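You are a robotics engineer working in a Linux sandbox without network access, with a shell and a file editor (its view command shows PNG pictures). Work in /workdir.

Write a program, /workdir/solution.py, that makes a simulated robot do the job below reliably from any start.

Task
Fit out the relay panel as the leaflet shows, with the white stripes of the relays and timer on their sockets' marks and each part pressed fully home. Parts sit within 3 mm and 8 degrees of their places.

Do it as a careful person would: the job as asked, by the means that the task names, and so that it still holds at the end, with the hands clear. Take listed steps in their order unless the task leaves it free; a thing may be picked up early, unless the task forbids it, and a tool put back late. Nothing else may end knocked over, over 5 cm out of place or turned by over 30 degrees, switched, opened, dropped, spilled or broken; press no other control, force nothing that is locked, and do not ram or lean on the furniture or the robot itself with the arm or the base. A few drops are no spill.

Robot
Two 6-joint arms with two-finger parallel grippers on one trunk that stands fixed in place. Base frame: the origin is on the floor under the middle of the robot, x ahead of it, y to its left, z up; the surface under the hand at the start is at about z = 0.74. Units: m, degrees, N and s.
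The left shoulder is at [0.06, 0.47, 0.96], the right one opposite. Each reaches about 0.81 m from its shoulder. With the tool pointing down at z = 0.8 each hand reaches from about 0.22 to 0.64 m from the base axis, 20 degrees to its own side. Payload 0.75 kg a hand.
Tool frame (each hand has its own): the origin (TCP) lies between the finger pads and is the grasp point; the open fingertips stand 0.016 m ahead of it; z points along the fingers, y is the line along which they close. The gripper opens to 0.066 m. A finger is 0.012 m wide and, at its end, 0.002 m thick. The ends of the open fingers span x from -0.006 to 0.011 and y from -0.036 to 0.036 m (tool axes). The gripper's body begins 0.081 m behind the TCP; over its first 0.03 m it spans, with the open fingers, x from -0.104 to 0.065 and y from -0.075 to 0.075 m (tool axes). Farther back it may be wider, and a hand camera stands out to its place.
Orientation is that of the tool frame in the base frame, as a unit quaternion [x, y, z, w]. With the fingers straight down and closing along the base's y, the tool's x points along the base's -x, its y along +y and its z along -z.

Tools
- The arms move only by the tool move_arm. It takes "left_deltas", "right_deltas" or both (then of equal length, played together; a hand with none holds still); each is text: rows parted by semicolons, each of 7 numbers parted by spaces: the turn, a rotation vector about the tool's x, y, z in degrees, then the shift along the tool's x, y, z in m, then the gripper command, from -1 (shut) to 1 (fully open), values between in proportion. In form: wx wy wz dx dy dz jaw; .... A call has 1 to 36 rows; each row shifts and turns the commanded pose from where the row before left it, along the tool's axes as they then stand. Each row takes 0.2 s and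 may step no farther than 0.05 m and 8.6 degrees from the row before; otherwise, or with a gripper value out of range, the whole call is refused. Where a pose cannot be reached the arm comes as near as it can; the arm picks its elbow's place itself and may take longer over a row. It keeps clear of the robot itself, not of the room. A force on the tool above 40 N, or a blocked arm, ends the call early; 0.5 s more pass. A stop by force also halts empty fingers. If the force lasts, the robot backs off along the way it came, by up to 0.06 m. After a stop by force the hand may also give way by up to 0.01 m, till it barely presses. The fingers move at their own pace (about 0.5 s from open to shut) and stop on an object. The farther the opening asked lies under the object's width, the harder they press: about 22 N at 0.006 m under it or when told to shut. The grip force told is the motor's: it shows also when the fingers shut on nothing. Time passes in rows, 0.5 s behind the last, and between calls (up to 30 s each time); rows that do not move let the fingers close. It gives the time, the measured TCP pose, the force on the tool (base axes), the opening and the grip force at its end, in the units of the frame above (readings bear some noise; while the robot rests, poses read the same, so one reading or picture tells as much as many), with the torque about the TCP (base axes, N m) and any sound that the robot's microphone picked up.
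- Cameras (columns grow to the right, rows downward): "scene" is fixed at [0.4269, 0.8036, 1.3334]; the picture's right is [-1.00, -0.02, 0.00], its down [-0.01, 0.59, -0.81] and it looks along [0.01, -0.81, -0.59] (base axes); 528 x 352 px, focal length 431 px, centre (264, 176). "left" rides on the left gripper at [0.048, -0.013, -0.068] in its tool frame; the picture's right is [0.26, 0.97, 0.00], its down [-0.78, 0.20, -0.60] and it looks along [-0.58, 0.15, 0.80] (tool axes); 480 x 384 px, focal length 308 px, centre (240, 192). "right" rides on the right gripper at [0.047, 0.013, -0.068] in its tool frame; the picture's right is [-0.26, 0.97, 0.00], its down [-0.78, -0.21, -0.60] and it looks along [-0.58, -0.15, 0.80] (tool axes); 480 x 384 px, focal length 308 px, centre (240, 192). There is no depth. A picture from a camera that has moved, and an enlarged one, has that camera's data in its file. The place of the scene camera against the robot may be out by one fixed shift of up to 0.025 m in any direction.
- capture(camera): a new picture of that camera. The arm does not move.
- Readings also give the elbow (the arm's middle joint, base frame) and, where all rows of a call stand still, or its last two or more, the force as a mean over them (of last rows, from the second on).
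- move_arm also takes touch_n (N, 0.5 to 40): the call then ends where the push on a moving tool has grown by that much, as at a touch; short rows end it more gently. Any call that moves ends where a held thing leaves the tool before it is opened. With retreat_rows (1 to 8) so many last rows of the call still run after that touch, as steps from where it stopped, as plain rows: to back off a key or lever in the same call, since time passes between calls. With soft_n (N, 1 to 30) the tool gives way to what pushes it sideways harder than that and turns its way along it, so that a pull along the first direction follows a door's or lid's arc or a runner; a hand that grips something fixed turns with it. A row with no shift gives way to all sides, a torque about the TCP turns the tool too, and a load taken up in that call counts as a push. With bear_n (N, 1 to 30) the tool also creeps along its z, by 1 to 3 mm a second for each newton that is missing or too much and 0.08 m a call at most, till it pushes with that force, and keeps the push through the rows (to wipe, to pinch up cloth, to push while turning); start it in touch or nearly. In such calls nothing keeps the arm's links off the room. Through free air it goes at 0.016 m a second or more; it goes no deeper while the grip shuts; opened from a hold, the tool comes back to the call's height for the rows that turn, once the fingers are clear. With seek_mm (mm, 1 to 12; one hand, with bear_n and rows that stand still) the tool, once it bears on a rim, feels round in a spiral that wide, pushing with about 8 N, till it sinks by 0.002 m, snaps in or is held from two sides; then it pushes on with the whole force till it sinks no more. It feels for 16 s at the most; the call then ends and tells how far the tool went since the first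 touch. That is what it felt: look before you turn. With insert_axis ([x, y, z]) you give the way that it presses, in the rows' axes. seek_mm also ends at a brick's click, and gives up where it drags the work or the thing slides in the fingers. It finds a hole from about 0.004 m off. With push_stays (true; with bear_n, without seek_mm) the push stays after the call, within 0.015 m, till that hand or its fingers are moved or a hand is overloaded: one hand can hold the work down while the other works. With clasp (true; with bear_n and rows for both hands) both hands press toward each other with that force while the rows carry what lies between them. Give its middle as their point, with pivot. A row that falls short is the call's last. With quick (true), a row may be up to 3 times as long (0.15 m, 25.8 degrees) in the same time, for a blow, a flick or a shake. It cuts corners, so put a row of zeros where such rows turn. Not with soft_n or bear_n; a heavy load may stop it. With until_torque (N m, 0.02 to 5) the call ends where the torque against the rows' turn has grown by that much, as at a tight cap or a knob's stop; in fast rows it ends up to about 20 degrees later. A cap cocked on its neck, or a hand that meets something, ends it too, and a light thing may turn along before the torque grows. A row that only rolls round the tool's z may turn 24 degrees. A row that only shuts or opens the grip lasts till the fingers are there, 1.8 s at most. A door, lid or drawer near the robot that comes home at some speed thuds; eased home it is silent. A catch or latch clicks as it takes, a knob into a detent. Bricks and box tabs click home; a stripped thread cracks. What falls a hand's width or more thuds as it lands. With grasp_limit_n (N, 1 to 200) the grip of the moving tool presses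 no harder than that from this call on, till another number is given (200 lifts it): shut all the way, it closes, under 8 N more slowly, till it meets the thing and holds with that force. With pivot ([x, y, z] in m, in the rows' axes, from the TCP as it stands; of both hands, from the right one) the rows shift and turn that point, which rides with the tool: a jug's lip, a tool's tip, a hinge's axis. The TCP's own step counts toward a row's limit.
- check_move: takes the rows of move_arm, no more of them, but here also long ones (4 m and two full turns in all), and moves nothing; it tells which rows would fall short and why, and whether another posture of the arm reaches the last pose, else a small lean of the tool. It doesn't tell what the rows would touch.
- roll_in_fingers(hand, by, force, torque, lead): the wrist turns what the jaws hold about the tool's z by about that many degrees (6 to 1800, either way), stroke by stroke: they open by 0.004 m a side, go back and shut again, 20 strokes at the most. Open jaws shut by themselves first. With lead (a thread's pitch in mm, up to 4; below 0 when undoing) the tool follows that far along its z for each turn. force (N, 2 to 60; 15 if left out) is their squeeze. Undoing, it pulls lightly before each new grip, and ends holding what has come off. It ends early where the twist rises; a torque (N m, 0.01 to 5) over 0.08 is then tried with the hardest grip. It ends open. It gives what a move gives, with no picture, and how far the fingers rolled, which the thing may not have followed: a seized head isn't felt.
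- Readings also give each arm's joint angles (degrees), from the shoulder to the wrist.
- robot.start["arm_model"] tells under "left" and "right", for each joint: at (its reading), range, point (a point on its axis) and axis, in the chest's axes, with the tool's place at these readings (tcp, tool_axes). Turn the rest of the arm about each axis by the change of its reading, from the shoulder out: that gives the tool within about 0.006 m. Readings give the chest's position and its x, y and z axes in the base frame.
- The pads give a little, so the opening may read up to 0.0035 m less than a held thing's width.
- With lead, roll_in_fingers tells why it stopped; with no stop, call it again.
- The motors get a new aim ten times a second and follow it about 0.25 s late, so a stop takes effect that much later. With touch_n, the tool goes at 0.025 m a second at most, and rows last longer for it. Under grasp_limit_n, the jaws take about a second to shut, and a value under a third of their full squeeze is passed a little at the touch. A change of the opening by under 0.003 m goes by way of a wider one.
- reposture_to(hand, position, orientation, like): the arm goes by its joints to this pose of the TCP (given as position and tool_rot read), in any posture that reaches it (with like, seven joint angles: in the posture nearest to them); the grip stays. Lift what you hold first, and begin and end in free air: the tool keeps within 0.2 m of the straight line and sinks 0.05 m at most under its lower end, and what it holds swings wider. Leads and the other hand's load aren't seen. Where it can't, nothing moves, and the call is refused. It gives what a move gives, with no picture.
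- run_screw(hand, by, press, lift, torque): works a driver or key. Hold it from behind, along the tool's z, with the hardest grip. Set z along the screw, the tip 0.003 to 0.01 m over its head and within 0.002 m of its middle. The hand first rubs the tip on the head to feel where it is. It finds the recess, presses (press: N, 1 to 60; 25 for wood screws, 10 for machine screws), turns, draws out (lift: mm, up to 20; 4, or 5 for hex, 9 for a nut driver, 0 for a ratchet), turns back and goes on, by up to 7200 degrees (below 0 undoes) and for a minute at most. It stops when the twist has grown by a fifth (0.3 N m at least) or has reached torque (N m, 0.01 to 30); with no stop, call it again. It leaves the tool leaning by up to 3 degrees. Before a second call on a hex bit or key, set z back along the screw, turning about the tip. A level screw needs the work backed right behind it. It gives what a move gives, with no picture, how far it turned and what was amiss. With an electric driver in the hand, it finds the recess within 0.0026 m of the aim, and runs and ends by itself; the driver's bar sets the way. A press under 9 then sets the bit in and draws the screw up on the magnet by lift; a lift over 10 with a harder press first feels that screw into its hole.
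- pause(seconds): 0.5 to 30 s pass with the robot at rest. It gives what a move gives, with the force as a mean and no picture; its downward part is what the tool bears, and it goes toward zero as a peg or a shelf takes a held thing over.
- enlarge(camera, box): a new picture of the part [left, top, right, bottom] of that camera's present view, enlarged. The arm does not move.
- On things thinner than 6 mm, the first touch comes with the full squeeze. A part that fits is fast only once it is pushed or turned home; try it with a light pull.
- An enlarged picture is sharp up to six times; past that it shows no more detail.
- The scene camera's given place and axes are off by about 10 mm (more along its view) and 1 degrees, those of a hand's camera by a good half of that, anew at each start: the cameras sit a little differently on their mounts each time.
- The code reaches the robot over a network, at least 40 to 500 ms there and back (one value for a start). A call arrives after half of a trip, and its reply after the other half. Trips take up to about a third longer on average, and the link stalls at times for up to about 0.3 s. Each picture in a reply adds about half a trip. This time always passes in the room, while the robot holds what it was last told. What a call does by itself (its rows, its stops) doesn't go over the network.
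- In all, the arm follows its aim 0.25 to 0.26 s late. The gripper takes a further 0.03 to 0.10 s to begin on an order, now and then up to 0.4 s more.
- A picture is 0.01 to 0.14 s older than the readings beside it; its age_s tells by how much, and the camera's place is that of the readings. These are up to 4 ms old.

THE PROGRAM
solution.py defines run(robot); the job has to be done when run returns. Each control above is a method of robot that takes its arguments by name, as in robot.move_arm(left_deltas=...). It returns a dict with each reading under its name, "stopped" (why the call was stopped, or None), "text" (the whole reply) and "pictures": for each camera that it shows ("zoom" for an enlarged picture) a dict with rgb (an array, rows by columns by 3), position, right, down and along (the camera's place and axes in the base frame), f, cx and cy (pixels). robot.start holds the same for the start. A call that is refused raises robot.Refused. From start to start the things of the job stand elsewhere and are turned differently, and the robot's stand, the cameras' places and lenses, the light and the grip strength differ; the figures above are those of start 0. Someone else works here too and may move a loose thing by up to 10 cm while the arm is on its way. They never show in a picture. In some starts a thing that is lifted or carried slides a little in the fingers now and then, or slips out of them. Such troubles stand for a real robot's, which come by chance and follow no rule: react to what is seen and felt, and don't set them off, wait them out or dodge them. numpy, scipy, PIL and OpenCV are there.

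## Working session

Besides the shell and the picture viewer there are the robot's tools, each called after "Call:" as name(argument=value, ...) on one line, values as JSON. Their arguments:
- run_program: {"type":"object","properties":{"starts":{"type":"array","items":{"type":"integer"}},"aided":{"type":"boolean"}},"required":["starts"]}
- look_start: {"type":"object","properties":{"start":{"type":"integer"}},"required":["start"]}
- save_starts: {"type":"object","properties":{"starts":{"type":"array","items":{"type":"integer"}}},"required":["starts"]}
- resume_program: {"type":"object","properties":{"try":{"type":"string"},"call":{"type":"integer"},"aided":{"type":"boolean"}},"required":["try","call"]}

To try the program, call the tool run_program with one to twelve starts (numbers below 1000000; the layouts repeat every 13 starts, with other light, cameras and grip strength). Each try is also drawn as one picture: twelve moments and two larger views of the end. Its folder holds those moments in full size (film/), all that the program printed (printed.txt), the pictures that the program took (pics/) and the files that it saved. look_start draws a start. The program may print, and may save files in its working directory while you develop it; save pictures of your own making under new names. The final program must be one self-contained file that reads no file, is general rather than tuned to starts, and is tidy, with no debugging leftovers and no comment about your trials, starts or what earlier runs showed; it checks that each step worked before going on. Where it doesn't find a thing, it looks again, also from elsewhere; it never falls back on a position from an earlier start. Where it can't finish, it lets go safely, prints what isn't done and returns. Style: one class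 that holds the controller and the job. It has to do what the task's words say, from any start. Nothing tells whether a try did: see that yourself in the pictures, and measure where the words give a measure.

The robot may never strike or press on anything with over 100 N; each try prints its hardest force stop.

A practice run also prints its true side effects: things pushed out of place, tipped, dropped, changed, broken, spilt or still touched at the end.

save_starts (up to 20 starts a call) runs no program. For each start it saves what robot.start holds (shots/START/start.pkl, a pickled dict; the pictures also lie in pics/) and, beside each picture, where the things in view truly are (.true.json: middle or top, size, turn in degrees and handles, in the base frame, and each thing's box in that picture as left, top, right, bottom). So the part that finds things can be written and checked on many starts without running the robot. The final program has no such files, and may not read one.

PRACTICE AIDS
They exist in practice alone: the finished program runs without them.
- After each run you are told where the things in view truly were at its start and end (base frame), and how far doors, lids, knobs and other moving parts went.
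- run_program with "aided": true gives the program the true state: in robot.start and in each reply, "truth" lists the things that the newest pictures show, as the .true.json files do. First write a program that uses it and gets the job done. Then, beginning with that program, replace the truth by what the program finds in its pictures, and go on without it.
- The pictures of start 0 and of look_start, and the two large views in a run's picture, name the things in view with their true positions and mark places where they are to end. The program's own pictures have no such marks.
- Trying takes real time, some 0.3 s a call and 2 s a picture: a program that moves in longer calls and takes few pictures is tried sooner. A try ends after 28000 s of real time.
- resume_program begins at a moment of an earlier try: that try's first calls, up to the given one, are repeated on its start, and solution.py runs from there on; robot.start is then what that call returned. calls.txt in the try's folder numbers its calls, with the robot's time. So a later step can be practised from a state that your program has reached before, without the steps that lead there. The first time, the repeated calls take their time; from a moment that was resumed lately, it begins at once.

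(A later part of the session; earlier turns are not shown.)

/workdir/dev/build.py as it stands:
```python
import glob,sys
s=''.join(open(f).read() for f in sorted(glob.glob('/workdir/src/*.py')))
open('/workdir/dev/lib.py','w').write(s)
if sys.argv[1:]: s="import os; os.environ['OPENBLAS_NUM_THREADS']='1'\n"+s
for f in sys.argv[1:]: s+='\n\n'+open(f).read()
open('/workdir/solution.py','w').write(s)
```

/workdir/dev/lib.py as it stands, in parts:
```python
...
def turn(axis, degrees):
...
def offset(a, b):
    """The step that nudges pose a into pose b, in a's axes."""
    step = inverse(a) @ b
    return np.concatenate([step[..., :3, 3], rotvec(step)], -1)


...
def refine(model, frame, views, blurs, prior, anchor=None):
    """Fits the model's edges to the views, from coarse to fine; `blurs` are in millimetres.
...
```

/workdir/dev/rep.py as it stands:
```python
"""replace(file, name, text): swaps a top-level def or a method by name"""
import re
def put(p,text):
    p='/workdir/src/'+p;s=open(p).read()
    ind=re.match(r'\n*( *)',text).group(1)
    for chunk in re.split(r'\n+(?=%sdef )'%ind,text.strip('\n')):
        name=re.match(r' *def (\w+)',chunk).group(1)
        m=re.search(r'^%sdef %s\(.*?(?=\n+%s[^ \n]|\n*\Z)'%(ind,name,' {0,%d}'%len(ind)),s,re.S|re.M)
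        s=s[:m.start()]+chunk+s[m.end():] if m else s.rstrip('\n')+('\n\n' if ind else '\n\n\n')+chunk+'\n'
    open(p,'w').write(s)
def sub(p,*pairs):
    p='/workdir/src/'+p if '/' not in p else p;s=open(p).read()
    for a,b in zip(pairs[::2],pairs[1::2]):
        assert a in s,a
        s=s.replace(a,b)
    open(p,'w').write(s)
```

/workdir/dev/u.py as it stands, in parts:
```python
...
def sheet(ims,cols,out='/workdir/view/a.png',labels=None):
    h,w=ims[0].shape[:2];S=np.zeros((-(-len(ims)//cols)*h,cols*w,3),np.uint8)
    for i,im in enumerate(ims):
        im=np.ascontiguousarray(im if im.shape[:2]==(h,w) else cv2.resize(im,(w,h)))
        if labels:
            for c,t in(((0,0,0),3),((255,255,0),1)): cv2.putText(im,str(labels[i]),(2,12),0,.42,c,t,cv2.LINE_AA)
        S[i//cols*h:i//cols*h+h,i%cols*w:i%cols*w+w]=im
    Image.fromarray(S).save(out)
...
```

View /workdir/runs/039_start154/film.png

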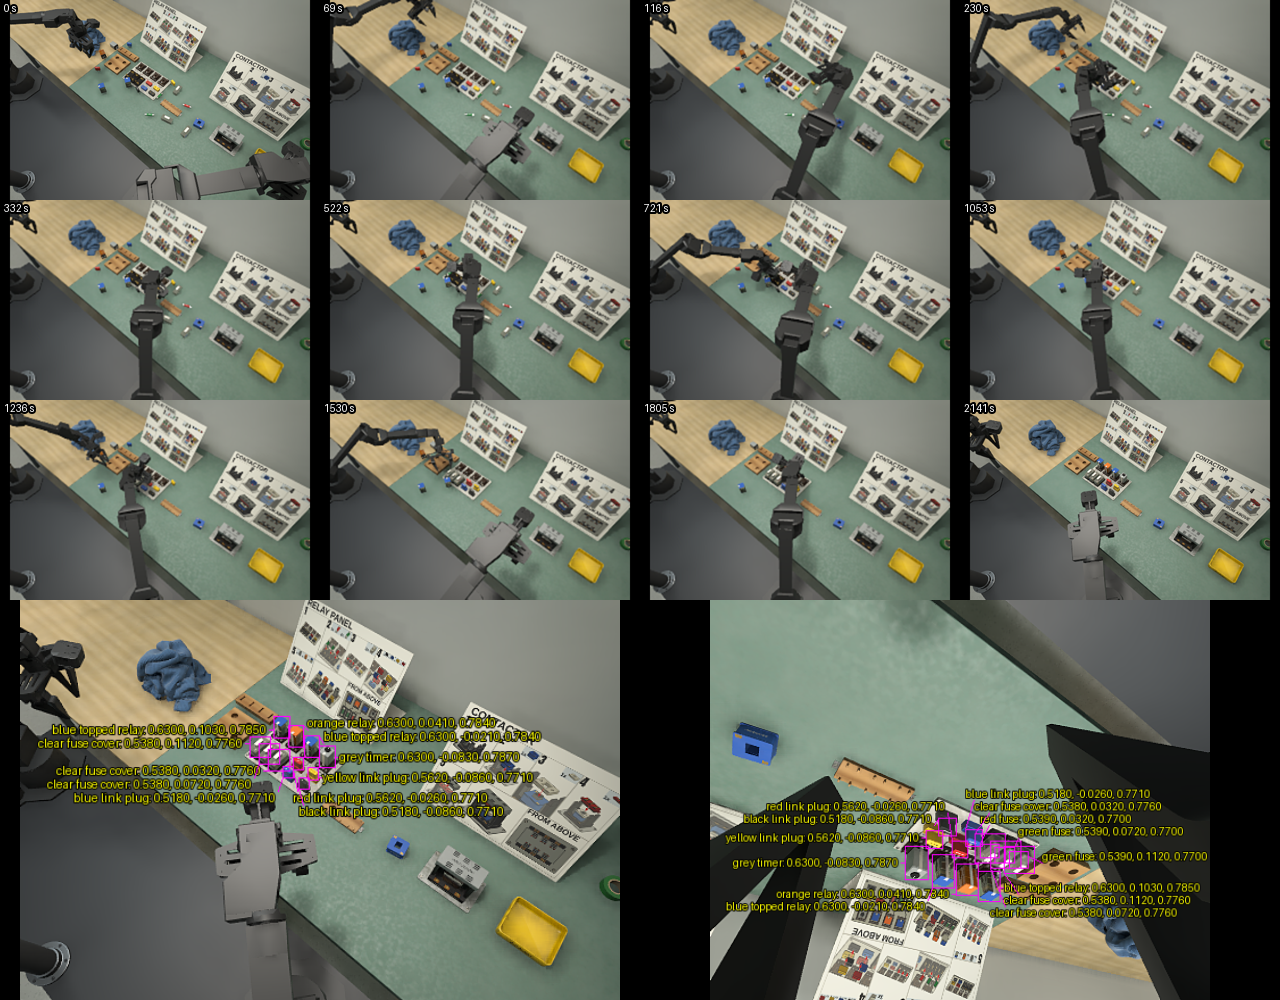

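```bash
cd /workdir && awk '$2>290 && $2<640' runs/039_start154/calls.txt | awk '{printf "%s:%s:%s ", $1,$2,substr($4,1,3)} END {print ""}' | cut -c1-4000; ls runs/039_start154/pics/*.png | sed 's/.*\///' | sed -n 60,140p | tr '\n' ' '; for d in runs/03[5-8]_*; do n=$(grep -c "seek False" $d/log.txt); f=$(awk '/==== MOVE/{k=$5} /seek False/{if(k=="fuse")c++} END{print c+0}' $d/log.txt); s=${d##*start}; [ $f -gt 0 ] && echo "$d layout $((s%13)) fuse-seek-false $f"; done
```

```text
102:291.4:mov 103:291.5:enl 104:297.2:mov 105:297.5:enl 106:298.6:rep 107:302.6:mov 108:302.7:enl 109:307.0:mov 110:307.1:enl 111:315.1:mov 112:319.4:mov 113:319.5:enl 114:324.5:mov 115:329.3:mov 116:329.4:enl 117:332.5:mov 118:332.6:enl 119:336.0:mov 120:336.1:enl 121:339.7:mov 122:339.8:enl 123:343.2:mov 124:346.8:mov 125:346.9:enl 126:350.5:mov 127:350.6:enl 128:354.6:mov 129:359.6:mov 130:359.7:enl 131:364.1:mov 132:364.1:enl 133:367.3:mov 134:367.4:enl 135:372.6:mov 136:372.6:enl 137:373.6:rep 138:380.2:mov 139:380.3:enl 140:396.7:rep 141:400.9:mov 142:401.0:enl 143:405.4:mov 144:409.6:mov 145:409.7:enl 146:417.2:mov 147:417.3:enl 148:419.3:mov 149:420.4:mov 150:422.0:mov 151:422.9:mov 152:424.3:mov 153:425.9:mov 154:430.4:mov 155:433.3:mov 156:438.3:mov 157:438.4:cap 158:438.6:enl 159:440.5:mov 160:441.5:mov 161:442.9:mov 162:444.3:mov 163:445.9:mov 164:450.6:mov 165:453.9:mov 166:454.0:enl 167:458.6:mov 168:462.4:mov 169:464.6:mov 170:464.7:enl 171:470.0:mov 172:474.6:mov 173:474.8:enl 174:476.8:mov 175:477.8:mov 176:479.4:mov 177:480.4:mov 178:481.4:mov 179:482.8:mov 180:484.4:mov 181:485.2:rep 182:489.8:mov 183:490.8:rep 184:495.2:mov 185:495.3:cap 186:495.5:enl 187:497.4:mov 188:498.4:mov 189:498.5:cap 190:498.7:enl 191:499.8:mov 192:506.9:mov 193:508.3:mov 194:509.9:mov 195:510.8:rep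 196:513.8:mov 197:515.2:mov 198:515.4:enl 199:519.4:mov 200:522.0:mov 201:522.1:enl 202:525.5:mov 203:525.6:enl 204:527.7:mov 205:528.7:mov 206:530.2:mov 207:531.2:mov 208:532.6:mov 209:534.2:mov 210:540.8:mov 211:544.7:mov 212:544.8:cap 213:544.9:enl 214:548.9:mov 215:551.3:mov 216:555.2:mov 217:555.3:cap 218:555.5:enl 219:558.0:mov 220:562.4:mov 221:562.5:cap 222:562.7:enl 223:566.5:mov 224:569.1:mov 225:573.7:mov 226:573.8:cap 227:574.0:enl 228:578.6:mov 229:581.2:mov 230:585.6:mov 231:585.7:cap 232:585.9:enl 233:586.8:rep 234:591.2:mov 235:593.5:mov 236:597.3:mov 237:597.4:cap 238:597.5:enl 239:601.3:mov 240:603.7:mov 241:607.4:mov 242:607.4:cap 243:607.6:enl 244:609.3:mov 245:610.1:rep 246:613.5:mov 247:615.3:mov 248:616.7:mov 249:618.3:mov 250:620.4:mov 251:620.5:enl 252:624.9:mov 253:628.8:mov 254:628.8:enl 255:634.5:mov 256:638.7:mov 257:638.9:enl 
1115_right.png 1116_zoom.png 1120_right.png 1121_zoom.png 1124_right.png 1125_zoom.png 112_zoom.png 1142_zoom.png 1144_zoom.png 114_zoom.png 117_zoom.png 119_zoom.png 121_zoom.png 124_zoom.png 126_zoom.png 128_zoom.png 131_zoom.png 134_zoom.png 136_zoom.png 140_zoom.png 143_zoom.png 146_zoom.png 148_zoom.png 150_zoom.png 153_zoom.png 156_zoom.png 159_zoom.png 161_zoom.png 163_zoom.png 166_zoom.png 169_zoom.png 173_zoom.png 176_zoom.png 178_zoom.png 189_right.png 190_zoom.png 199_zoom.png 203_zoom.png 207_zoom.png 220_left.png 221_zoom.png 224_left.png 225_zoom.png 233_zoom.png 237_zoom.png 239_zoom.png 248_right.png 249_zoom.png 254_right.png 255_zoom.png 258_right.png 259_zoom.png 263_right.png 264_zoom.png 269_right.png 270_zoom.png 275_right.png 276_zoom.png 280_right.png 281_zoom.png 290_zoom.png 293_zoom.png 296_zoom.png 307_right.png 308_zoom.png 316_zoom.png 318_zoom.png 323_zoom.png 334_left.png 335_zoom.png 338_left.png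 339_zoom.png 350_zoom.png 354_zoom.png 356_zoom.png 368_right.png 369_zoom.png 373_right.png 374_zoom.png 383_zoom.png 387_zoom.png runs/035_start102 layout 11 fuse-seek-false 1
runs/035_start99 layout 8 fuse-seek-false 1
runs/036_start110 layout 6 fuse-seek-false 1
runs/037_start124 layout 7 fuse-seek-false 1
runs/037_start129 layout 12 fuse-seek-false 1
```

```bash
cd /workdir/dev && python3 - <<'E'
exec(open('/workdir/dev/u.py').read())
N='176_zoom 178_zoom 189_right 190_zoom 199_zoom 203_zoom 207_zoom 220_left 221_zoom 233_zoom 237_zoom 239_zoom 248_right 249_zoom 254_right 255_zoom 258_right 259_zoom 263_right 264_zoom'.split()
sheet([cv2.resize(np.array(Image.open(f'/workdir/runs/039_start154/pics/{n}.png').convert('RGB')),(320,256)) for n in N],5,labels=N)
E
```

```text
(no output)
```

View /workdir/view/a.png

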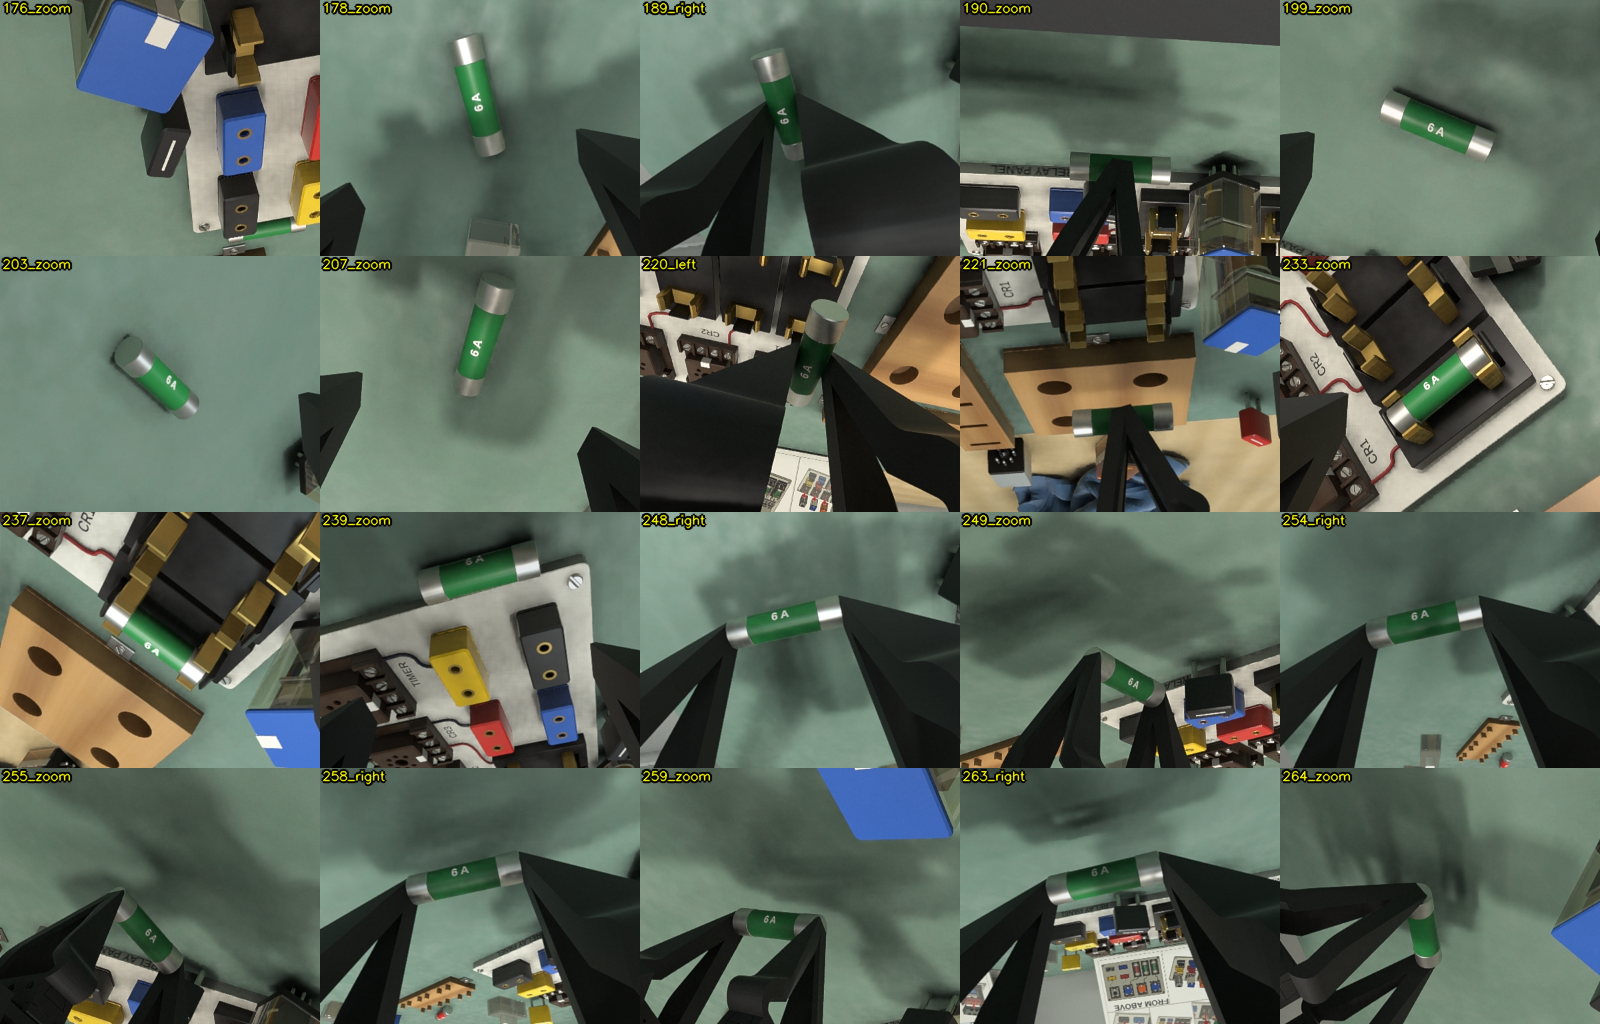

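```bash
cd /workdir && sed -n 150,315p src/e_find.py
```

```text
def examine(kind, site, views, fixed, leaning, reach=0.022):
    """The best fit of a part of this kind near a site."""
    views = best_views(views, site, 5)
    if not views:
        return {"grade": 0, "outline": 0}
    ways = attitudes(kind, leaning)
    low, high = np.percentile(fixed[norm(ground_plan() - site[:2]) < 0.03], [0, 55 if leaning else 80])
    floors = np.linspace(low, high, min(int((high - low) / 0.006 + 1.5), 2 if leaning else 4))
    frames = combined(shift(*site[:2], floors), shift(z=-lowest(kind, ways)) @ ways)
    scores, frames = search(kind["rough"], frames, views[:4], np.r_[site[:2], floors[0] + 0.02], reach, 0.0018)
    fits, starts = [], []
    for frame in frames[np.argsort(-scores)[:40]]:
        middle = apply(frame, kind["middle"][None])[0]
        if len(fits) < 3 and all(norm(middle - at) + 0.02 * norm(frame[:3, 2] - axis) > 0.006 for at, axis in starts):
            starts.append((middle, frame[:3, 2]))
            fits.append(fit_part({"kind": kind, "pose": frame}, views, fixed))
    return max(fits, key=lambda fit: fit["grade"])


def guesses(kinds, sites, views, fixed, known, leaning, own, any_colour):
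    """Fits of these kinds at so many unexplained sites of their own colour and of any colour; the best first."""
    fits = []
    for kind in kinds:
        first, second = ([site for site in sites[name] if all(
            norm((site - middle_of(part))[:2]) > 0.02 for part in known)] for name in (kind["colour"], "thing"))
        fits += [examine(kind, site, views, fixed, leaning) for site in first[:own] + second[:any_colour]]
    return sorted((fit for fit in fits if fit["grade"] > 0.25), key=lambda fit: -fit["grade"])


def kind_by_colour(part, views, parts):
    """The kind, of the part's shape, whose colour the views show; parts that stand in front of it are left out."""
    kind, site = part["kind"], middle_of(part)
    shares = {other["colour"]: 0 for other, _ in steps_of_job() if other["shape"] == kind["shape"]}
    model, total = kind_of(kind["shape"], "blue")["fine"], 0
    for view in views:
        index, weight, like = surface_seen(model, part["pose"], unblocked(view, site, parts))
        weight = weight * (model["colours"][index] == "blue")
        shares, total = {name: share + weight @ like[name] for name, share in shares.items()}, total + weight.sum()
    shares[kind["colour"]] = 2 * shares[kind["colour"]] + 0.04 * total + 0.1
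    return kind_of(kind["shape"], max(shares, key=shares.get))


def best_fit(guess, kinds, views, fixed, known):
    """The part that best explains close views of a guessed one: that one, or else one of these kinds near it."""
    site, first = middle_of(guess), fit_part(guess, views, fixed)
    best = {**first, "grade": first["grade"] + 0.04}
    for leaning in (False, True):
        doubtful = best["grade"] < 0.8 or best["outline"] < 0.77
        for kind in kinds:
            if doubtful or (kind is guess["kind"] and not leaning):
                fit = examine(kind, site, views, fixed, leaning, 0.025)
                if fit["grade"] > best["grade"] and not any(overlap(fit, part) for part in known):
                    best = fit
    for _ in range(2):
        kind = kind_by_colour(best, views, known)
        if kind is not best["kind"]:
            fits = [fit_part({**best, "kind": kind}, views, fixed)]
            fits += [examine(kind, middle_of(best), views, fixed, leaning) for leaning in (False, True)]
            best = max(fits, key=lambda fit: fit["grade"])
            if any(overlap(best, part) for part in known):
                return {**best, "grade": 0}
    return best


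def mottling(part, views):
    """The share of a part's plain faces on which the views show edges that the part doesn't have."""
    model, shares = part["kind"]["fine"], []
    for view in views:
        scale, free = MM * view["f"] / norm(view["camera"][:3, 3] - middle_of(part)), view["free"].copy()
        own = model["points"][visible_edges(model, (inverse(part["pose"]) @ view["camera"])[:3, 3])]
        for at in np.rint(pixels(view, apply(part["pose"], own))).astype(int).tolist():
            cv2.circle(free, at, round(1.8 * scale), 0, -1)
        index, weight, _ = surface_seen(model, part["pose"], {**view, "free": free})
        weight = weight * (model["colours"][index] == part["kind"]["colour"])
        busy = unrest(cv2.GaussianBlur(view["rgb"], (0, 0), 1.0), 2 * int(0.7 * scale) + 1)
        busy = lookup(busy, pixels(view, apply(part["pose"], model["spots"][index])))
        shares.append(weight @ ramp(busy, 0.15, 0.3) / (weight.sum() + 1))
    return np.mean(shares)


def outline_needed(part):
    """The share of its edges that close views have to show before a fit is acted on. Some parts have faint edges."""
    needed = max(0.66, 0.85 - part["grade"] / 4) - {"fuse": 0.08, "cover": 0.05}.get(part["kind"]["shape"], 0)
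    return needed if part["grade"] >= 0.4 else np.inf


def mimicked(part, views):
    """Whether a part that should look plain is so mottled that it is rather a socket or the leaflet's print."""
    plain = part["kind"]["shape"] == "plug" or part["kind"]["colour"] == "grey"
    return plain and part["outline"] < min(outline_needed(part) - 0.02 + 0.5 * mottling(part, views), 0.76)


def in_doubt(part, views):
    """Whether the part is a relay of which the views leave the top's colour or the stripe's side in doubt."""
    if "stripe" not in part:
        return False
    facing = max(unit(view["camera"][:3, 3] - middle_of(part)) @ part["pose"][:3, 2] for view in views)
    return facing < 0.5 or part["stripe"][0] - part["stripe"][1:].max() < 0.5


def spotted(part, view):
    """The part's pose, shifted across the line of sight to where this view shows it, and how well it does."""
    kind, axes = part["kind"], carried(pose((inverse(view["camera"]) @ part["pose"])[:3, :3]))
    prior, fits = axes.T @ stiffness((3, 3, 0.05), (0.03, 0.03, 0.3)) @ axes, []
    for step in np.array([(0, 0), (7, 0), (-7, 0), (0, 7), (0, -7)]) * MM:
        start = pose(at=view["camera"][:3, :2] @ step) @ part["pose"]
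        frame = refine(kind["rough"], start, [view], (3, 2, 1.2, 0.6), prior)[0]
        fits.append((frame, refine(kind["rough"], frame, [view], (0.8, 0.6), stiffness(0.3, 0.5))[2]))
        if fits[0][1] > 0.68:
            break
    return max(fits, key=lambda fit: fit[1])


def fit_in_hand(part, tool, views):
    """The share of a held part's edges that the views show, and its pose. It may have slid and turned on the pads."""
    kind, axes = part["kind"], carried(pose(at=-PAD) @ part["in_hand"])
    prior, fits = axes.T @ stiffness((3, 1, 3), (2, 8, 3)) @ axes, []
    little, far = np.array([0, -6, 6]) * MM, np.array([12, 18, 24, 30]) * MM
    outward = np.concatenate([shift(z=far), pose(at=np.outer(-far, finger_plane(tool) @ tool[:3, :3]))])
    for slides, pitches, enough in ((np.eye(4)[None], [0, -12, 12], 0.6),
                                    (combined(shift(little), shift(z=little)), [0, -15, 15, -30, 30, -50, 50], 0.52),
                                    (outward, [0, -15, 15, -30, 30], 0)):
        for start in combined(tool @ pose(at=PAD), turn("y", pitches), slides, pose(at=-PAD) @ part["in_hand"]):
            frame = refine(kind["rough"], start, views, (2.5, 1.5, 0.8), prior)[0]
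            frame, _, support = refine(kind["fine"], frame, views, (0.6, 0.3), prior)
            fits.append((support - 2 * norm(offset(part["pose"], frame)[:3]), frame))
        if max(support for support, _ in fits) > enough:
            break
    return max(fits, key=lambda fit: fit[0])


# ---------------------------------------------------------------- whether a part is home

def fit_in_seat(seated, views):
    """The part as the views show it if it stands straight in this seat, with only its height in doubt."""
    kind, prior = seated["kind"], stiffness((0.1, 0.1, 3), 0.3)
    fits = [refine(kind["fine"], shift(z=lift * MM) @ seated["pose"], views, (0.8, 0.5, 0.3), prior)
            for lift in (0, 2, 5)]
    part = with_stripe({"kind": kind, "pose": max(fits, key=lambda fit: fit[2])[0]}, views)
    colour, edges = grade(kind, part["pose"], views)
    return {**part, "grade": 2 * colour * (edges - 0.2), "outline": edges}


def off_seat(part, seated):
    """How far a part is from a seat: sideways, upward and in degrees."""
    miss, shape = middle_of(part) - middle_of(seated), part["kind"]["shape"]
    along, _, upright = (part["pose"][:3, :3] * seated["pose"][:3, :3]).sum(0)
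    level = min(along if shape == "relay" else abs(along), 1 if shape == "fuse" else upright, 1)
    return norm(miss[:2]), miss[2], np.degrees(np.arccos(max(level, -1)))


def entered(part, seated):
    """Whether a part stands in this seat so that pressing will take it home."""
    aside, height, degrees = off_seat(part, seated)
    return part["kind"] is seated["kind"] and aside < 0.005 and degrees < 14 and height < 0.0095


def is_home(part, seated):
    """Whether a part that has entered its seat is right down in it, by sight and by its snap or by pressing."""
    _, height, degrees = off_seat(part, seated)
    if part.get("presses"):
        return degrees < 7 and height < (0.002 if part.get("snapped") else 0.0014)
    return degrees < 7 and height < 0.001 and part.get("snapped")
```

```bash
cd /workdir && for d in runs/03[0-8]_*; do awk -v d=$d '/==== MOVE/{k=$5;e=0} / shut /{if(k=="fuse" && $4>40){e=1;print d, $0}} / measure | set down|MISHAP/{if(e)print "    ",substr($0,1,90)}' $d/log.txt; done | head -60
```

```text
runs/030_start84 711 shut 49.80 50.70 [-0.5 -0.6 0.6] 33.10
     721 measure [93, 94] redF g 1.30 o 0.77 moved [ 0.3 -0.1 0.9] 2 err [0.7 0.6 1. ] tilt 25 
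     730 set down 0.36
runs/030_start89 585 shut 49.80 50.70 [-0.6 -0.4 0.9] 33.30
     606 measure [73, 74] greF g 0.97 o 0.68 moved [0.3 0.2 2.4] 17 err [ 0.3 -1.6 -0.6] tilt 7
     613 set down -0.09
runs/030_start91 785 shut 49.90 50.70 [-0.4 0.1 0.5] 32.50
     795 measure [104, 105] greF g 1.01 o 0.83 moved [ 0.5 0.6 -0.5] 13 err [-0.6 1.6 -0.5] til
     800 set down -0.22
runs/035_start102 686 shut 49.90 50.70 [ 0.1 -0.8 2.3] 27.40
     704 measure [85, 86] greF g 0.99 o 0.82 moved [0. 1.4 1.3] 14 err [-0.3 -0.8 -0.3] tilt 56
     719 measure [87, 88] greF g 0.99 o 0.79 moved [ 0.8 -0.2 -0.7] 19 err [ 0.5 -0.9 -0.8] til
     734 measure [89, 90] greF g 0.99 o 0.75 moved [-0.6 1.9 0.1] 6 err [-0.3 -1.1 -0.6] tilt 9
     742 set down -1.28
runs/035_start104 864 shut 50.00 50.70 [-0.6 -0.4 0.3] 26.10
     881 measure [114, 115] greF g 0.90 o 0.80 moved [ 0.4 0.3 -1. ] 3 err [-0.7 1.2 -0.5] tilt
     888 set down -0.32
runs/035_start108 552 shut 49.90 50.70 [-1.7 0.6 0.7] 23.90
     568 measure [73, 74] greF g 0.86 o 0.67 moved [0. 2.7 1.8] 5 err [-1.6 -0.8 -0.2] tilt 159
     574 measure [75, 76] greF g 0.86 o 0.68 moved [ 1.2 -0.9 -1.3] 6 err [-0.6 -2.3 -1.3] tilt
     580 set down -1.41
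runs/035_start97 586 shut 49.90 50.70 [-0.1 0.4 0. ] 33.20
     596 measure [81, 82] redF g 1.11 o 0.81 moved [ 0.2 -0.2 0.3] 6 err [-0.3 1. -0.4] tilt 25
     602 set down -0.14
runs/035_start98 483 shut 49.80 50.70 [ 2.1 0.2 -0.1] 33.20
     500 measure [74, 75] redF g 1.09 o 0.77 moved [ 1.2 0.3 -0.8] 13 err [-0.9 0.2 0. ] tilt 2
     512 measure [76, 77] redF g 1.09 o 0.70 moved [-0.1 0.7 1.2] 7 err [ 0.4 0.6 -0.2] tilt 9 
     517 set down -0.47
runs/036_start109 617 shut 50.00 50.70 [ 0.7 -0.9 -0.4] 23.80
     630 measure [74, 75] greF g 0.93 o 0.71 moved [-0.8 0.4 5.5] 24 err [-0.9 -0.9 2.6] tilt 2
     643 measure [76, 77] greF g 0.93 o 0.69 moved [ 0.8 2. -4.1] 0 err [ 0.5 -1.6 -1.6] tilt 4
     652 set down -1.80
runs/036_start110 652 shut 49.90 50.70 [-1.1 0.6 1.2] 32.90
     662 measure [81, 82] redF g 1.25 o 0.75 moved [ 0.3 -0.5 0.4] 32 err [0.4 1.1 0.6] tilt 26
     682 measure [83, 84] redF g 1.25 o 0.61 moved [0.2 0.5 0.1] 12 err [0.2 1.1 0.3] tilt 6 12
     691 measure [85, 86] redF g 1.25 o 0.82 moved [ 0.1 -1.2 -1.6] 3 err [ 0.2 -0.4 -0.8] tilt
     697 measure [87, 88] redF g 1.25 o 0.82 moved [ 0.3 0. -0.2] 11 err [ 0.5 -0.2 -0.9] tilt 
     718 measure [89, 90] redF g 1.25 o 0.82 moved [-0.5 0.1 0.1] 10 err [-0.1 0.2 -0.2] tilt 3
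runs/036_start111 551 shut 50.00 50.70 [-1.3 -1.5 0.3] 22.30
     562 measure [74, 75] redF g 1.12 o 0.69 moved [1.1 1.3 0.4] 17 err [0.9 0. 0.5] tilt 24 17
     572 measure [76, 77] redF g 1.12 o 0.79 moved [-0.6 -0.4 -0.1] 12 err [-0.3 -0.1 -0.7] til
     578 set down 0.09
runs/036_start117 600 shut 50.00 50.70 [-0.7 -0.7 -0.5] 32.70
     610 measure [79, 80] greF g 0.88 o 0.73 moved [ 0.5 0.4 -0.3] 3 err [-0.5 1.9 -0.5] tilt 2
     616 set down -0.58
runs/036_start119 375 MISHAP the jaws didn't shut on the part as they should
     375 MISHAP the jaws didn't shut on the part as they should
runs/036_start120 470 MISHAP the jaws didn't shut on the part as they should
     470 MISHAP the jaws didn't shut on the part as they should
runs/037_start121 726 MISHAP the jaws didn't shut on the part as they should
     726 MISHAP the jaws didn't shut on the part as they should
runs/037_start123 684 shut 49.80 50.70 [-1.3 -0.3 0.1] 33.00
     694 measure [81, 82] redF g 1.20 o 0.79 moved [0.2 0.3 0.1] 8 err [0.1 0.8 0.2] tilt 26 7 
     708 measure [83, 84] redF g 1.20 o 0.81 moved [-0. 0.1 -0.2] 16 err [ 0.4 1.1 -0.3] tilt 3
     721 measure [85, 86] redF g 1.20 o 0.79 moved [ 0. -0. 0.4] 19 err [-0.2 1. -0.6] tilt 18 
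     736 measure [87, 88] redF g 1.20 o 0.76 moved [ 0.1 0.2 -0.5] 3 err [-0.2 0.7 -0.5] tilt 3
     748 measure [89, 90] redF g 1.20 o 0.76 moved [-0.2 -0.2 0.5] 11 err [-0.9 0.8 -0.5] tilt 
     756 set down 0.10
runs/037_start124 533 shut 49.90 50.70 [1.2 0.8 0.3] 30.20
     550 measure [74, 75] redF g 1.11 o 0.82 moved [ 1.3 -0.6 -0. ] 12 err [-0.6 0.6 -0.3] tiltawk: fatal: cannot open file `runs/033_start91/log.txt' for reading: No such file or directory
```

```bash
cd /workdir/dev && python3 - <<'E'
from rep import *
sub('e_find.py','''            frame, _, support = refine(kind["fine"], frame, views, (0.6, 0.3), prior)
''','''            frame, _, support = refine(kind["fine"], frame, views, (0.6, 0.3), prior)
            if kind["shape"] == "fuse":  # its roll doesn't show, so that is kept as it was
                frame = frame @ turn("x", np.degrees(offset(frame, part["pose"])[3]))
''')
E
cd ..; for d in runs/03[5-8]_*; do if grep -q "didn't shut" $d/log.txt; then echo "== $d"; grep -v -e aligned $d/log.txt | grep -B8 -A2 "MISHAP the jaws didn't shut" | cut -c1-140; fi; done
```

```text
== runs/035_start105
988 relax [-0.2, -1.1, 1.6] 3.23
1009 inspect [123, 124] greR g 0.93 o 0.81 moved [ 3.1 0. -0.1] 1 err [ 1.5 -0.7 0.9] tilt 0 0 yaw 0.00 0 [ 2.7 -1.4 -1.3 -1.5]
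1009 ==== MOVE yellow plug 15.81 left [678.5 129.5 745.9] call 488 cpu 77 real 883
1017 hover [125] yelP g 1.24 o 0.79 moved [-1.3 1.7 -0.2] 0 err [-0.3 -1. -0.3] tilt 90 90 yaw 118.00 -62 
1019 settle [-3.1 1.7 0. ] -1.31 [ 0.1 -0.6 -0.1]
1020 settle [-0.4 -0.3 -0. ] -0.15 [-0.2 -0.3 -0.2]
1023 settle [ 0.6 -1.5 -0. ] 0.73 [-0. -0.5 0. ]
1024 shut 37.60 31.00 [ 2. 1.6 -0. ] 23.70
1024 MISHAP the jaws didn't shut on the part as they should
1042 inspect [126, 127] yelP g 1.20 o 0.80 moved [ 0. 3.9 -2.1] 0 err [-0. -0.8 -2.2] tilt 90 90 yaw 117.00 -63 
1042 ==== MOVE yellow plug 19.01 left [678.5 133.4 743.8] call 503 cpu 78 real 904
1046 hover [128] yelP g 1.20 o 0.79 moved [ 0.1 -0. 0. ] 0 err [ 0.1 -0.8 -2.2] tilt 90 90 yaw 117.00 -62 
1048 settle [-1.6 0.8 -0. ] -1.46 [-0.1 -0.6 0.4]
1050 settle [-0.9 0. 0. ] 1.59 [-0.1 -0.4 0.1]
1051 settle [ 0.8 -1. 0. ] 0.72 [-0.3 -0.3 0.2]
1053 shut 37.60 31.00 [1.5 0.1 0.4] 24.50
1053 MISHAP the jaws didn't shut on the part as they should
1067 inspect [129, 130] yelP g 1.24 o 0.82 moved [0.3 3.7 0.7] 0 err [ 0.3 -1.1 -1.6] tilt 90 90 yaw 116.00 -63 
1067 ==== MOVE yellow plug 17.21 left [678.8 137.1 744.4] call 518 cpu 79 real 920
1076 hover [131] yelP g 1.24 o 0.74 moved [0.1 0.4 0.8] 0 err [ 0.3 -0.6 -0.7] tilt 90 90 yaw 116.00 -63 
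1078 settle [-3.1 -0.1 0. ] -1.35 [-0. 0.5 0.2]
1080 settle [-0.5 0.5 -0. ] -0.73 [ 0.1 0.3 -0. ]
1082 settle [-0.5 0.7 -0. ] -0.36 [0.1 0.5 0.1]
1084 shut 37.60 31.00 [0.3 0.5 0.3] 24.30
1084 MISHAP the jaws didn't shut on the part as they should
1099 inspect [132, 133] yelP g 1.16 o 0.81 moved [1.1 6. 0.7] 1 err [-0.6 -0.1 -0.9] tilt 90 89 yaw 116.00 -64 
1099 ==== MOVE yellow plug 18.40 left [679.9 143.1 745.1] call 533 cpu 80 real 938
== runs/036_start118
1062 relax [1.4, 0.1, 1.9] 4.46
1080 inspect [130, 131] greR g 1.16 o 0.80 moved [ 2.4 -0.2 -0.5] 1 err [0.3 0. 0.9] tilt 0 0 yaw 0.00 0 [ 2.3 -1.6 -1.7 -1.4]
1080 ==== MOVE yellow plug 18.99 left [674.9 116.9 745. ] call 462 cpu 79 real 1154
1094 hover [132] yelP g 1.24 o 0.80 moved [-0.9 -0.9 0.1] 0 err [-0.3 -1.3 -0.9] tilt 90 91 yaw 117.00 -62 
1096 settle [-1.9 2.5 0. ] -1.36 [-0. -0.7 0.2]
1098 settle [1.1 0.7 0. ] -0.47 [-0.1 -0.2 -0.1]
1101 settle [0.5 0. 0. ] -0.53 [ 0.1 -0.7 -0.2]
1102 shut 37.20 31.00 [1.1 1.2 1. ] 32.00
1102 MISHAP the jaws didn't shut on the part as they should
1116 inspect [133, 134] yelP g 1.26 o 0.81 moved [-0.5 1.3 0.2] 2 err [ 0.1 -1.1 -0.8] tilt 90 90 yaw 115.00 -64 
1116 ==== MOVE yellow plug 19.43 left [674.4 118.2 745.2] call 477 cpu 80 real 1188
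1120 hover [135] yelP g 1.26 o 0.79 moved [ 0.4 0.2 -0. ] 0 err [ 0.5 -0.9 -0.8] tilt 90 90 yaw 115.00 -64 
1123 settle [-1.8 1.5 -0. ] -1.56 [ 0.1 -0.8 0.2]
1124 settle [-0.1 0.5 -0. ] -1.29 [ 0.1 -0.5 0.1]
1127 settle [-0.4 0.4 -0. ] 0.95 [ 0.1 -0.7 0.2]
1129 shut 37.40 31.00 [ 0.9 -0.3 -0.1] 31.00
1129 MISHAP the jaws didn't shut on the part as they should
1144 inspect [136, 137] yelP g 1.21 o 0.80 moved [ 0.2 4.6 -0.2] 0 err [-0.7 -0.5 -1. ] tilt 90 90 yaw 115.00 -65 
1144 ==== MOVE blue relay 6.54 left [391.3 -56.2 756.2] call 492 cpu 84 real 1219
1157 hover [138] bluR g 0.89 o 0.81 moved [ 0.2 -2. 2.3] 0 err [ 0.2 -1.5 2.5] tilt 90 89 yaw -101.00 -117 [ 1.4 -0.4 -0.6 -1.2]
1160 settle [-0.5 4.3 -0. ] -0.93 [-0.7 0.2 0. ]
1161 settle [ 0.5 0.9 -0. ] -0.52 [-0.4 0.1 0. ]
1164 settle [ 7.8 -1.8 0. ] 15.69 [-0.1 -1.6 1.6]
1165 settle [ 7.6 -2.1 0. ] 15.49 [ 0.2 -1.6 1.7]
1167 shut 32.30 32.80 [-14.6 -7.1 -7. ] 31.00
1167 MISHAP the jaws didn't shut on the part as they should
1191 inspect [139, 140] bluR g 0.94 o 0.85 moved [-3.3 -2.7 0.4] 6 err [-0.4 -0.1 0.6] tilt 90 89 yaw 168.00 155 [ 2.7 -0.7 -0.7 -1.8]
1196 more [ 1.7 -0.4 -0.7 -1.4] blue 3 3
--
1252 relax [-2.1, 0.7, -0.7] 3.85
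1275 inspect [146, 147] bluR g 0.88 o 0.83 moved [-13.5 -7.8 -9.2] 3 err [-1.2 -1.2 0.4] tilt 90 90 yaw -148.00 -146 [ 0.7 -0.3 -0.3 -0.9]
1275 ==== MOVE yellow plug 16.17 left [674.7 122.8 745. ] call 547 cpu 90 real 1359
1282 hover [148] yelP g 1.21 o 0.80 moved [0.4 0.4 1.2] 0 err [-0.3 -0.1 0.2] tilt 90 90 yaw 115.00 -65 
1284 settle [-2.6 1.5 0. ] -0.59 [ 0.1 0.7 -0.1]
1286 settle [ 0.5 -0.3 -0. ] -0.15 [-0. 0.3 -0.3]
1289 settle [0.5 0.3 0. ] -0.15 [-0.4 0.6 -0.1]
1291 shut 36.30 31.00 [-1. -0.9 0.6] 30.70
1291 MISHAP the jaws didn't shut on the part as they should
1308 inspect [149, 150] yelP g 1.22 o 0.82 moved [ 0.2 3.8 -0.1] 8 err [ 0.5 0.3 -1.2] tilt 90 91 yaw 106.00 -74 
1308 ==== MOVE yellow plug 17.35 left [674.9 126.6 744.8] call 563 cpu 92 real 1389
== runs/036_start119
357 ==== MOVE green fuse 5.15 right [491. -81. 753.7] call 139 cpu 57 real 443
365 hover [59] greF g 1.00 o 0.81 moved [-0.1 -0.1 0. ] 0 err [-2.2 -0.3 -1.3] tilt 11 13 yaw 92.00 -88 
367 settle [ 1.2 -1.5 -0.2] 1.94 [-0.2 0.1 0.1]
368 settle [ 1.5 -1.1 -0.2] 1.59 [-0. 0.2 0.1]
369 settle [-0.7 0.7 0.1] -0.00 [0.1 0.1 0. ]
372 settle [-2.2 -0.8 -0.1] 1.04 [-0.4 -0.2 0.4]
373 settle [-1.8 -0.1 -0. ] 0.84 [-0.4 -0.2 0.4]
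375 shut 20.10 13.70 [-0.2 0.5 0.3] 32.80
375 MISHAP the jaws didn't shut on the part as they should
393 inspect [60, 61] greF g 0.92 o 0.83 moved [-0.1 -0.1 -0.2] 3 err [-2.1 -0.3 -1.5] tilt 11 9 yaw 92.00 -88 
393 ==== MOVE green fuse 5.17 right [490.9 -81.1 753.5] call 156 cpu 58 real 473
== runs/036_start120
454 more [ 3.8 -0.8 -0.3 -0.6] blue 3 3
454 pass True 6 []
454 ==== MOVE green fuse 0.30 left [353.1 40.9 747. ] call 147 cpu 85 real 578
461 hover [61] greF g 0.88 o 0.72 moved [ 0.2 -0.4 0.1] 0 err [-0.1 -1.9 0.1] tilt 0 3 yaw 82.00 -97 
464 settle [ 0.7 -1.4 -0. ] 3.47 [0.2 0.1 0.1]
465 settle [ 0.1 -0.5 -0. ] 0.47 [0.2 0.1 0.1]
468 settle [0.8 0.1 0. ] 1.04 [0.2 0.2 0.1]
470 shut 0.00 13.70 [-1.2 0.8 -0.5] 22.70
470 MISHAP the jaws didn't shut on the part as they should
487 inspect [62, 63] greF g 0.03 o 0.30 moved [-22.1 25.5 0.7] 128 err [ 26.6 -37.9 0.7] tilt 11 1 yaw 46.00 31 
532 pass False 8 ['greenfuse']
== runs/037_start121
712 ==== MOVE red fuse 1.22 left [ 311.5 -115.9 745.3] call 261 cpu 123 real 800
717 hover [85] redF g 0.96 o 0.55 moved [-0.5 2.7 -3.6] 0 err [ 0.6 1.4 -5.3] tilt 0 12 yaw -169.00 10 
720 settle [ 0.9 0.3 -0. ] 3.87 [-0.3 -0.2 -0. ]
721 settle [ 0.8 0.5 -0. ] 0.77 [-0.3 -0.2 0. ]
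724 settle [ 0.8 -0.5 -0. ] 9.09 [-0.3 -0.6 0.5]
725 settle [ 1.5 -2.3 -0. ] 9.08 [-0.4 -1.1 0.7]
726 STOPPED stopped in row 1 (left hand): the force on the tool passed its limit at 40 N (the readings are from after the []
726 shut 24.50 13.70 [-5.6 -2.3 -8. ] 0.00
726 MISHAP the jaws didn't shut on the part as they should
743 inspect [86, 87] redF g 0.89 o 0.75 moved [-6. -3.9 2.2] 6 err [ 1.1 -2.2 0.5] tilt 34 18 yaw -171.00 8 
743 ==== MOVE red fuse 1.41 left [ 305.5 -119.7 747.5] call 278 cpu 125 real 815
== runs/037_start131
1114 pass True 6 []
1114 ==== MOVE yellow plug 18.45 left [676.6 123.7 744.3] call 428 cpu 131 real 1153
1120 hover [129] yelP g 1.14 o 0.74 moved [0.2 0.5 0.9] 0 err [ 0.3 -0.3 -0.7] tilt 90 90 yaw 118.00 -61 
1123 settle [-3.2 0.6 0. ] -0.72 [-0.4 0.5 -0. ]
1124 settle [-0.6 -2. -0. ] -0.58 [-0. 0.1 -0. ]
1125 settle [0.6 0.1 0. ] -0.60 [-0.2 0.2 -0.1]
1128 settle [1.1 0.6 0. ] -0.48 [-0.4 0.5 -0. ]
1130 shut 37.40 31.00 [-1.4 -0.4 1.8] 32.80
1130 MISHAP the jaws didn't shut on the part as they should
1152 inspect [130, 131] yelP g 1.14 o 0.78 moved [1.3 5.4 0.4] 1 err [ 0.5 0.6 -1.3] tilt 90 91 yaw 117.00 -62 
1152 ==== MOVE yellow plug 16.27 left [677.9 129.2 744.7] call 445 cpu 132 real 1188
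1165 hover [132] yelP g 1.14 o 0.75 moved [-0.9 -1.9 0.3] 0 err [-0.4 -1.3 -1. ] tilt 90 91 yaw 117.00 -62 
1168 settle [-2.3 0.6 0. ] 1.21 [ 0.3 -0.5 0.1]
1169 settle [-0.2 -0.9 -0. ] -0.44 [ 0.1 -0.2 0. ]
1172 settle [-1. -0.8 -0. ] 0.08 [ 0.3 -0.5 0.2]
1174 shut 37.30 31.00 [1.2 1.6 0.2] 32.50
1174 MISHAP the jaws didn't shut on the part as they should
1188 inspect [133, 134] yelP g 1.16 o 0.77 moved [ 0.3 0.3 -0. ] 1 err [-0.2 -1. -1.3] tilt 90 90 yaw 116.00 -63 
1188 ==== MOVE yellow plug 18.80 left [678.2 129.5 744.7] call 460 cpu 134 real 1206
1198 hover [135] yelP g 1.16 o 0.78 moved [0.2 0.6 1.3] 0 err [ 0.1 -0.5 -0. ] tilt 90 90 yaw 116.00 -63 
1201 settle [-1.2 1.5 -0. ] 2.79 [-0.2 0.4 -0.1]
1202 settle [-1.1 1.4 -0. ] -2.33 [-0.2 0.5 -0.1]
1206 settle [ 0.6 -1. 0. ] 1.21 [0.1 0.4 0. ]
1207 settle [ 0.7 -0.8 0. ] 1.21 [-0. 0.4 -0.1]
1210 shut 37.10 31.00 [0.5 0.9 1.6] 32.90
1210 MISHAP the jaws didn't shut on the part as they should
1231 inspect [136, 137] yelP g 1.13 o 0.77 moved [ 2.7 6.7 -0.5] 1 err [ 0.5 0.7 -1.8] tilt 90 91 yaw 115.00 -64 
1231 ==== MOVE yellow plug 20.76 left [680.9 136.2 744.2] call 478 cpu 136 real 1226
1247 hover [138] yelP g 1.13 o 0.76 moved [-0.5 -2.1 0.3] 0 err [ 0.1 -1.4 -1.5] tilt 90 91 yaw 115.00 -64 
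1250 settle [-3. 0.8 0. ] -0.55 [ 0.2 -0.7 0.2]
1251 settle [-0.8 -0.9 -0. ] 0.35 [ 0. -0.2 0.1]
1254 settle [ 1.9 -1.2 -0. ] 4.25 [-0.2 0. 0.1]
1256 settle [ 1.1 -0.8 -0. ] 0.34 [-0.2 -0. 0.1]
1259 shut 37.40 31.00 [0.4 3.5 0.1] 32.80
1259 MISHAP the jaws didn't shut on the part as they should
1274 inspect [139, 140] yelP g 1.13 o 0.76 moved [-1.7 -0.1 0.7] 1 err [-1.2 -1.4 -1.2] tilt 90 90 yaw 114.00 -66 
1274 ==== MOVE yellow plug 21.29 left [679.2 136.1 744.8] call 496 cpu 138 real 1246
== runs/037_start132
334 pass True 6 []
334 ==== MOVE green fuse 5.15 right [491.5 -80.8 753.4] call 141 cpu 61 real 524
349 hover [59] greF g 0.95 o 0.78 moved [-0. -0.8 -0.2] 0 err [-2. -0.9 -1.8] tilt 11 6 yaw 92.00 -88 
352 settle [1.1 0.4 0.1] 3.81 [0.1 0.2 0. ]
352 settle [ 1.1 -0.3 -0. ] 1.38 [0.2 0.2 0. ]
353 settle [ 0.1 -1.2 -0.2] -1.02 [0.1 0.2 0.2]
356 settle [-0.8 -0.4 -0.1] -0.43 [-0.4 -0.2 0.3]
357 shut 19.50 13.70 [-0.4 0.3 0.7] 24.40
357 MISHAP the jaws didn't shut on the part as they should
374 inspect [60, 61] greF g 0.88 o 0.80 moved [ 0.6 -0.5 0.3] 1 err [-1.4 -0.7 -1.3] tilt 11 7 yaw 92.00 -88 
374 ==== MOVE green fuse 5.17 right [492.1 -81.3 753.7] call 158 cpu 64 real 559
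--
592 settle [ 1.9 -3. 0.4] 5.62 [0.2 0.2 0.1]
592 settle [-0.5 -1.3 -0. ] -0.85 [-0.1 0.3 -0. ]
593 settle [-0.5 -1.2 -0. ] -0.95 [-0.1 0.3 -0. ]
594 settle [-1.8 -0.6 -0.2] -2.98 [-0.3 0.4 0. ]
595 settle [ 0. 0.4 -0. ] -2.50 [-0.2 0.2 0. ]
598 settle [ 0.3 2.1 -0. ] 0.22 [-0.2 0.2 -0.1]
599 settle [0.9 1.4 0.1] -0.09 [-0.2 0.2 -0.2]
601 shut 0.00 13.70 [0.4 0.1 2.2] 16.60
601 MISHAP the jaws didn't shut on the part as they should
616 inspect [87, 88] redF g 0.03 o 0.14 moved [-1.7 -0.7 0.2] 1 err [46.4 51.6 0.1] tilt 149 7 yaw -13.00 -15 
661 pass False 8 ['redfuse']
== runs/038_start144
441 more [ 1.4 -0.5 -0.7 -1.4] blue 4 4
441 pass True 6 []
441 ==== MOVE green fuse 3.13 right [ 376.4 -402.9 748.8] call 144 cpu 87 real 663
451 hover [61] greF g 0.98 o 0.75 moved [ 0.9 -1.3 -0. ] 0 
454 settle [-0.9 -0.7 -0. ] 0.98 [-0. -0.1 -0.1]
457 settle [-1.7 -1.5 -0. ] 0.80 [ 0.1 -0.4 0.1]
459 settle [-1.7 -1.1 -0. ] 0.40 [ 0.1 -0.4 0.1]
462 shut 0.00 13.70 [-0.4 -0.3 -0.5] 25.90
462 MISHAP the jaws didn't shut on the part as they should
480 inspect [62, 63] greF g 0.04 o 0.19 moved [-2.3 -1.9 -1.6] 2 
509 pass False 8 ['greenfuse']
```

```bash
cd /workdir && python3 dev/build.py dev/x_base.py
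```

```text
(no output)
```

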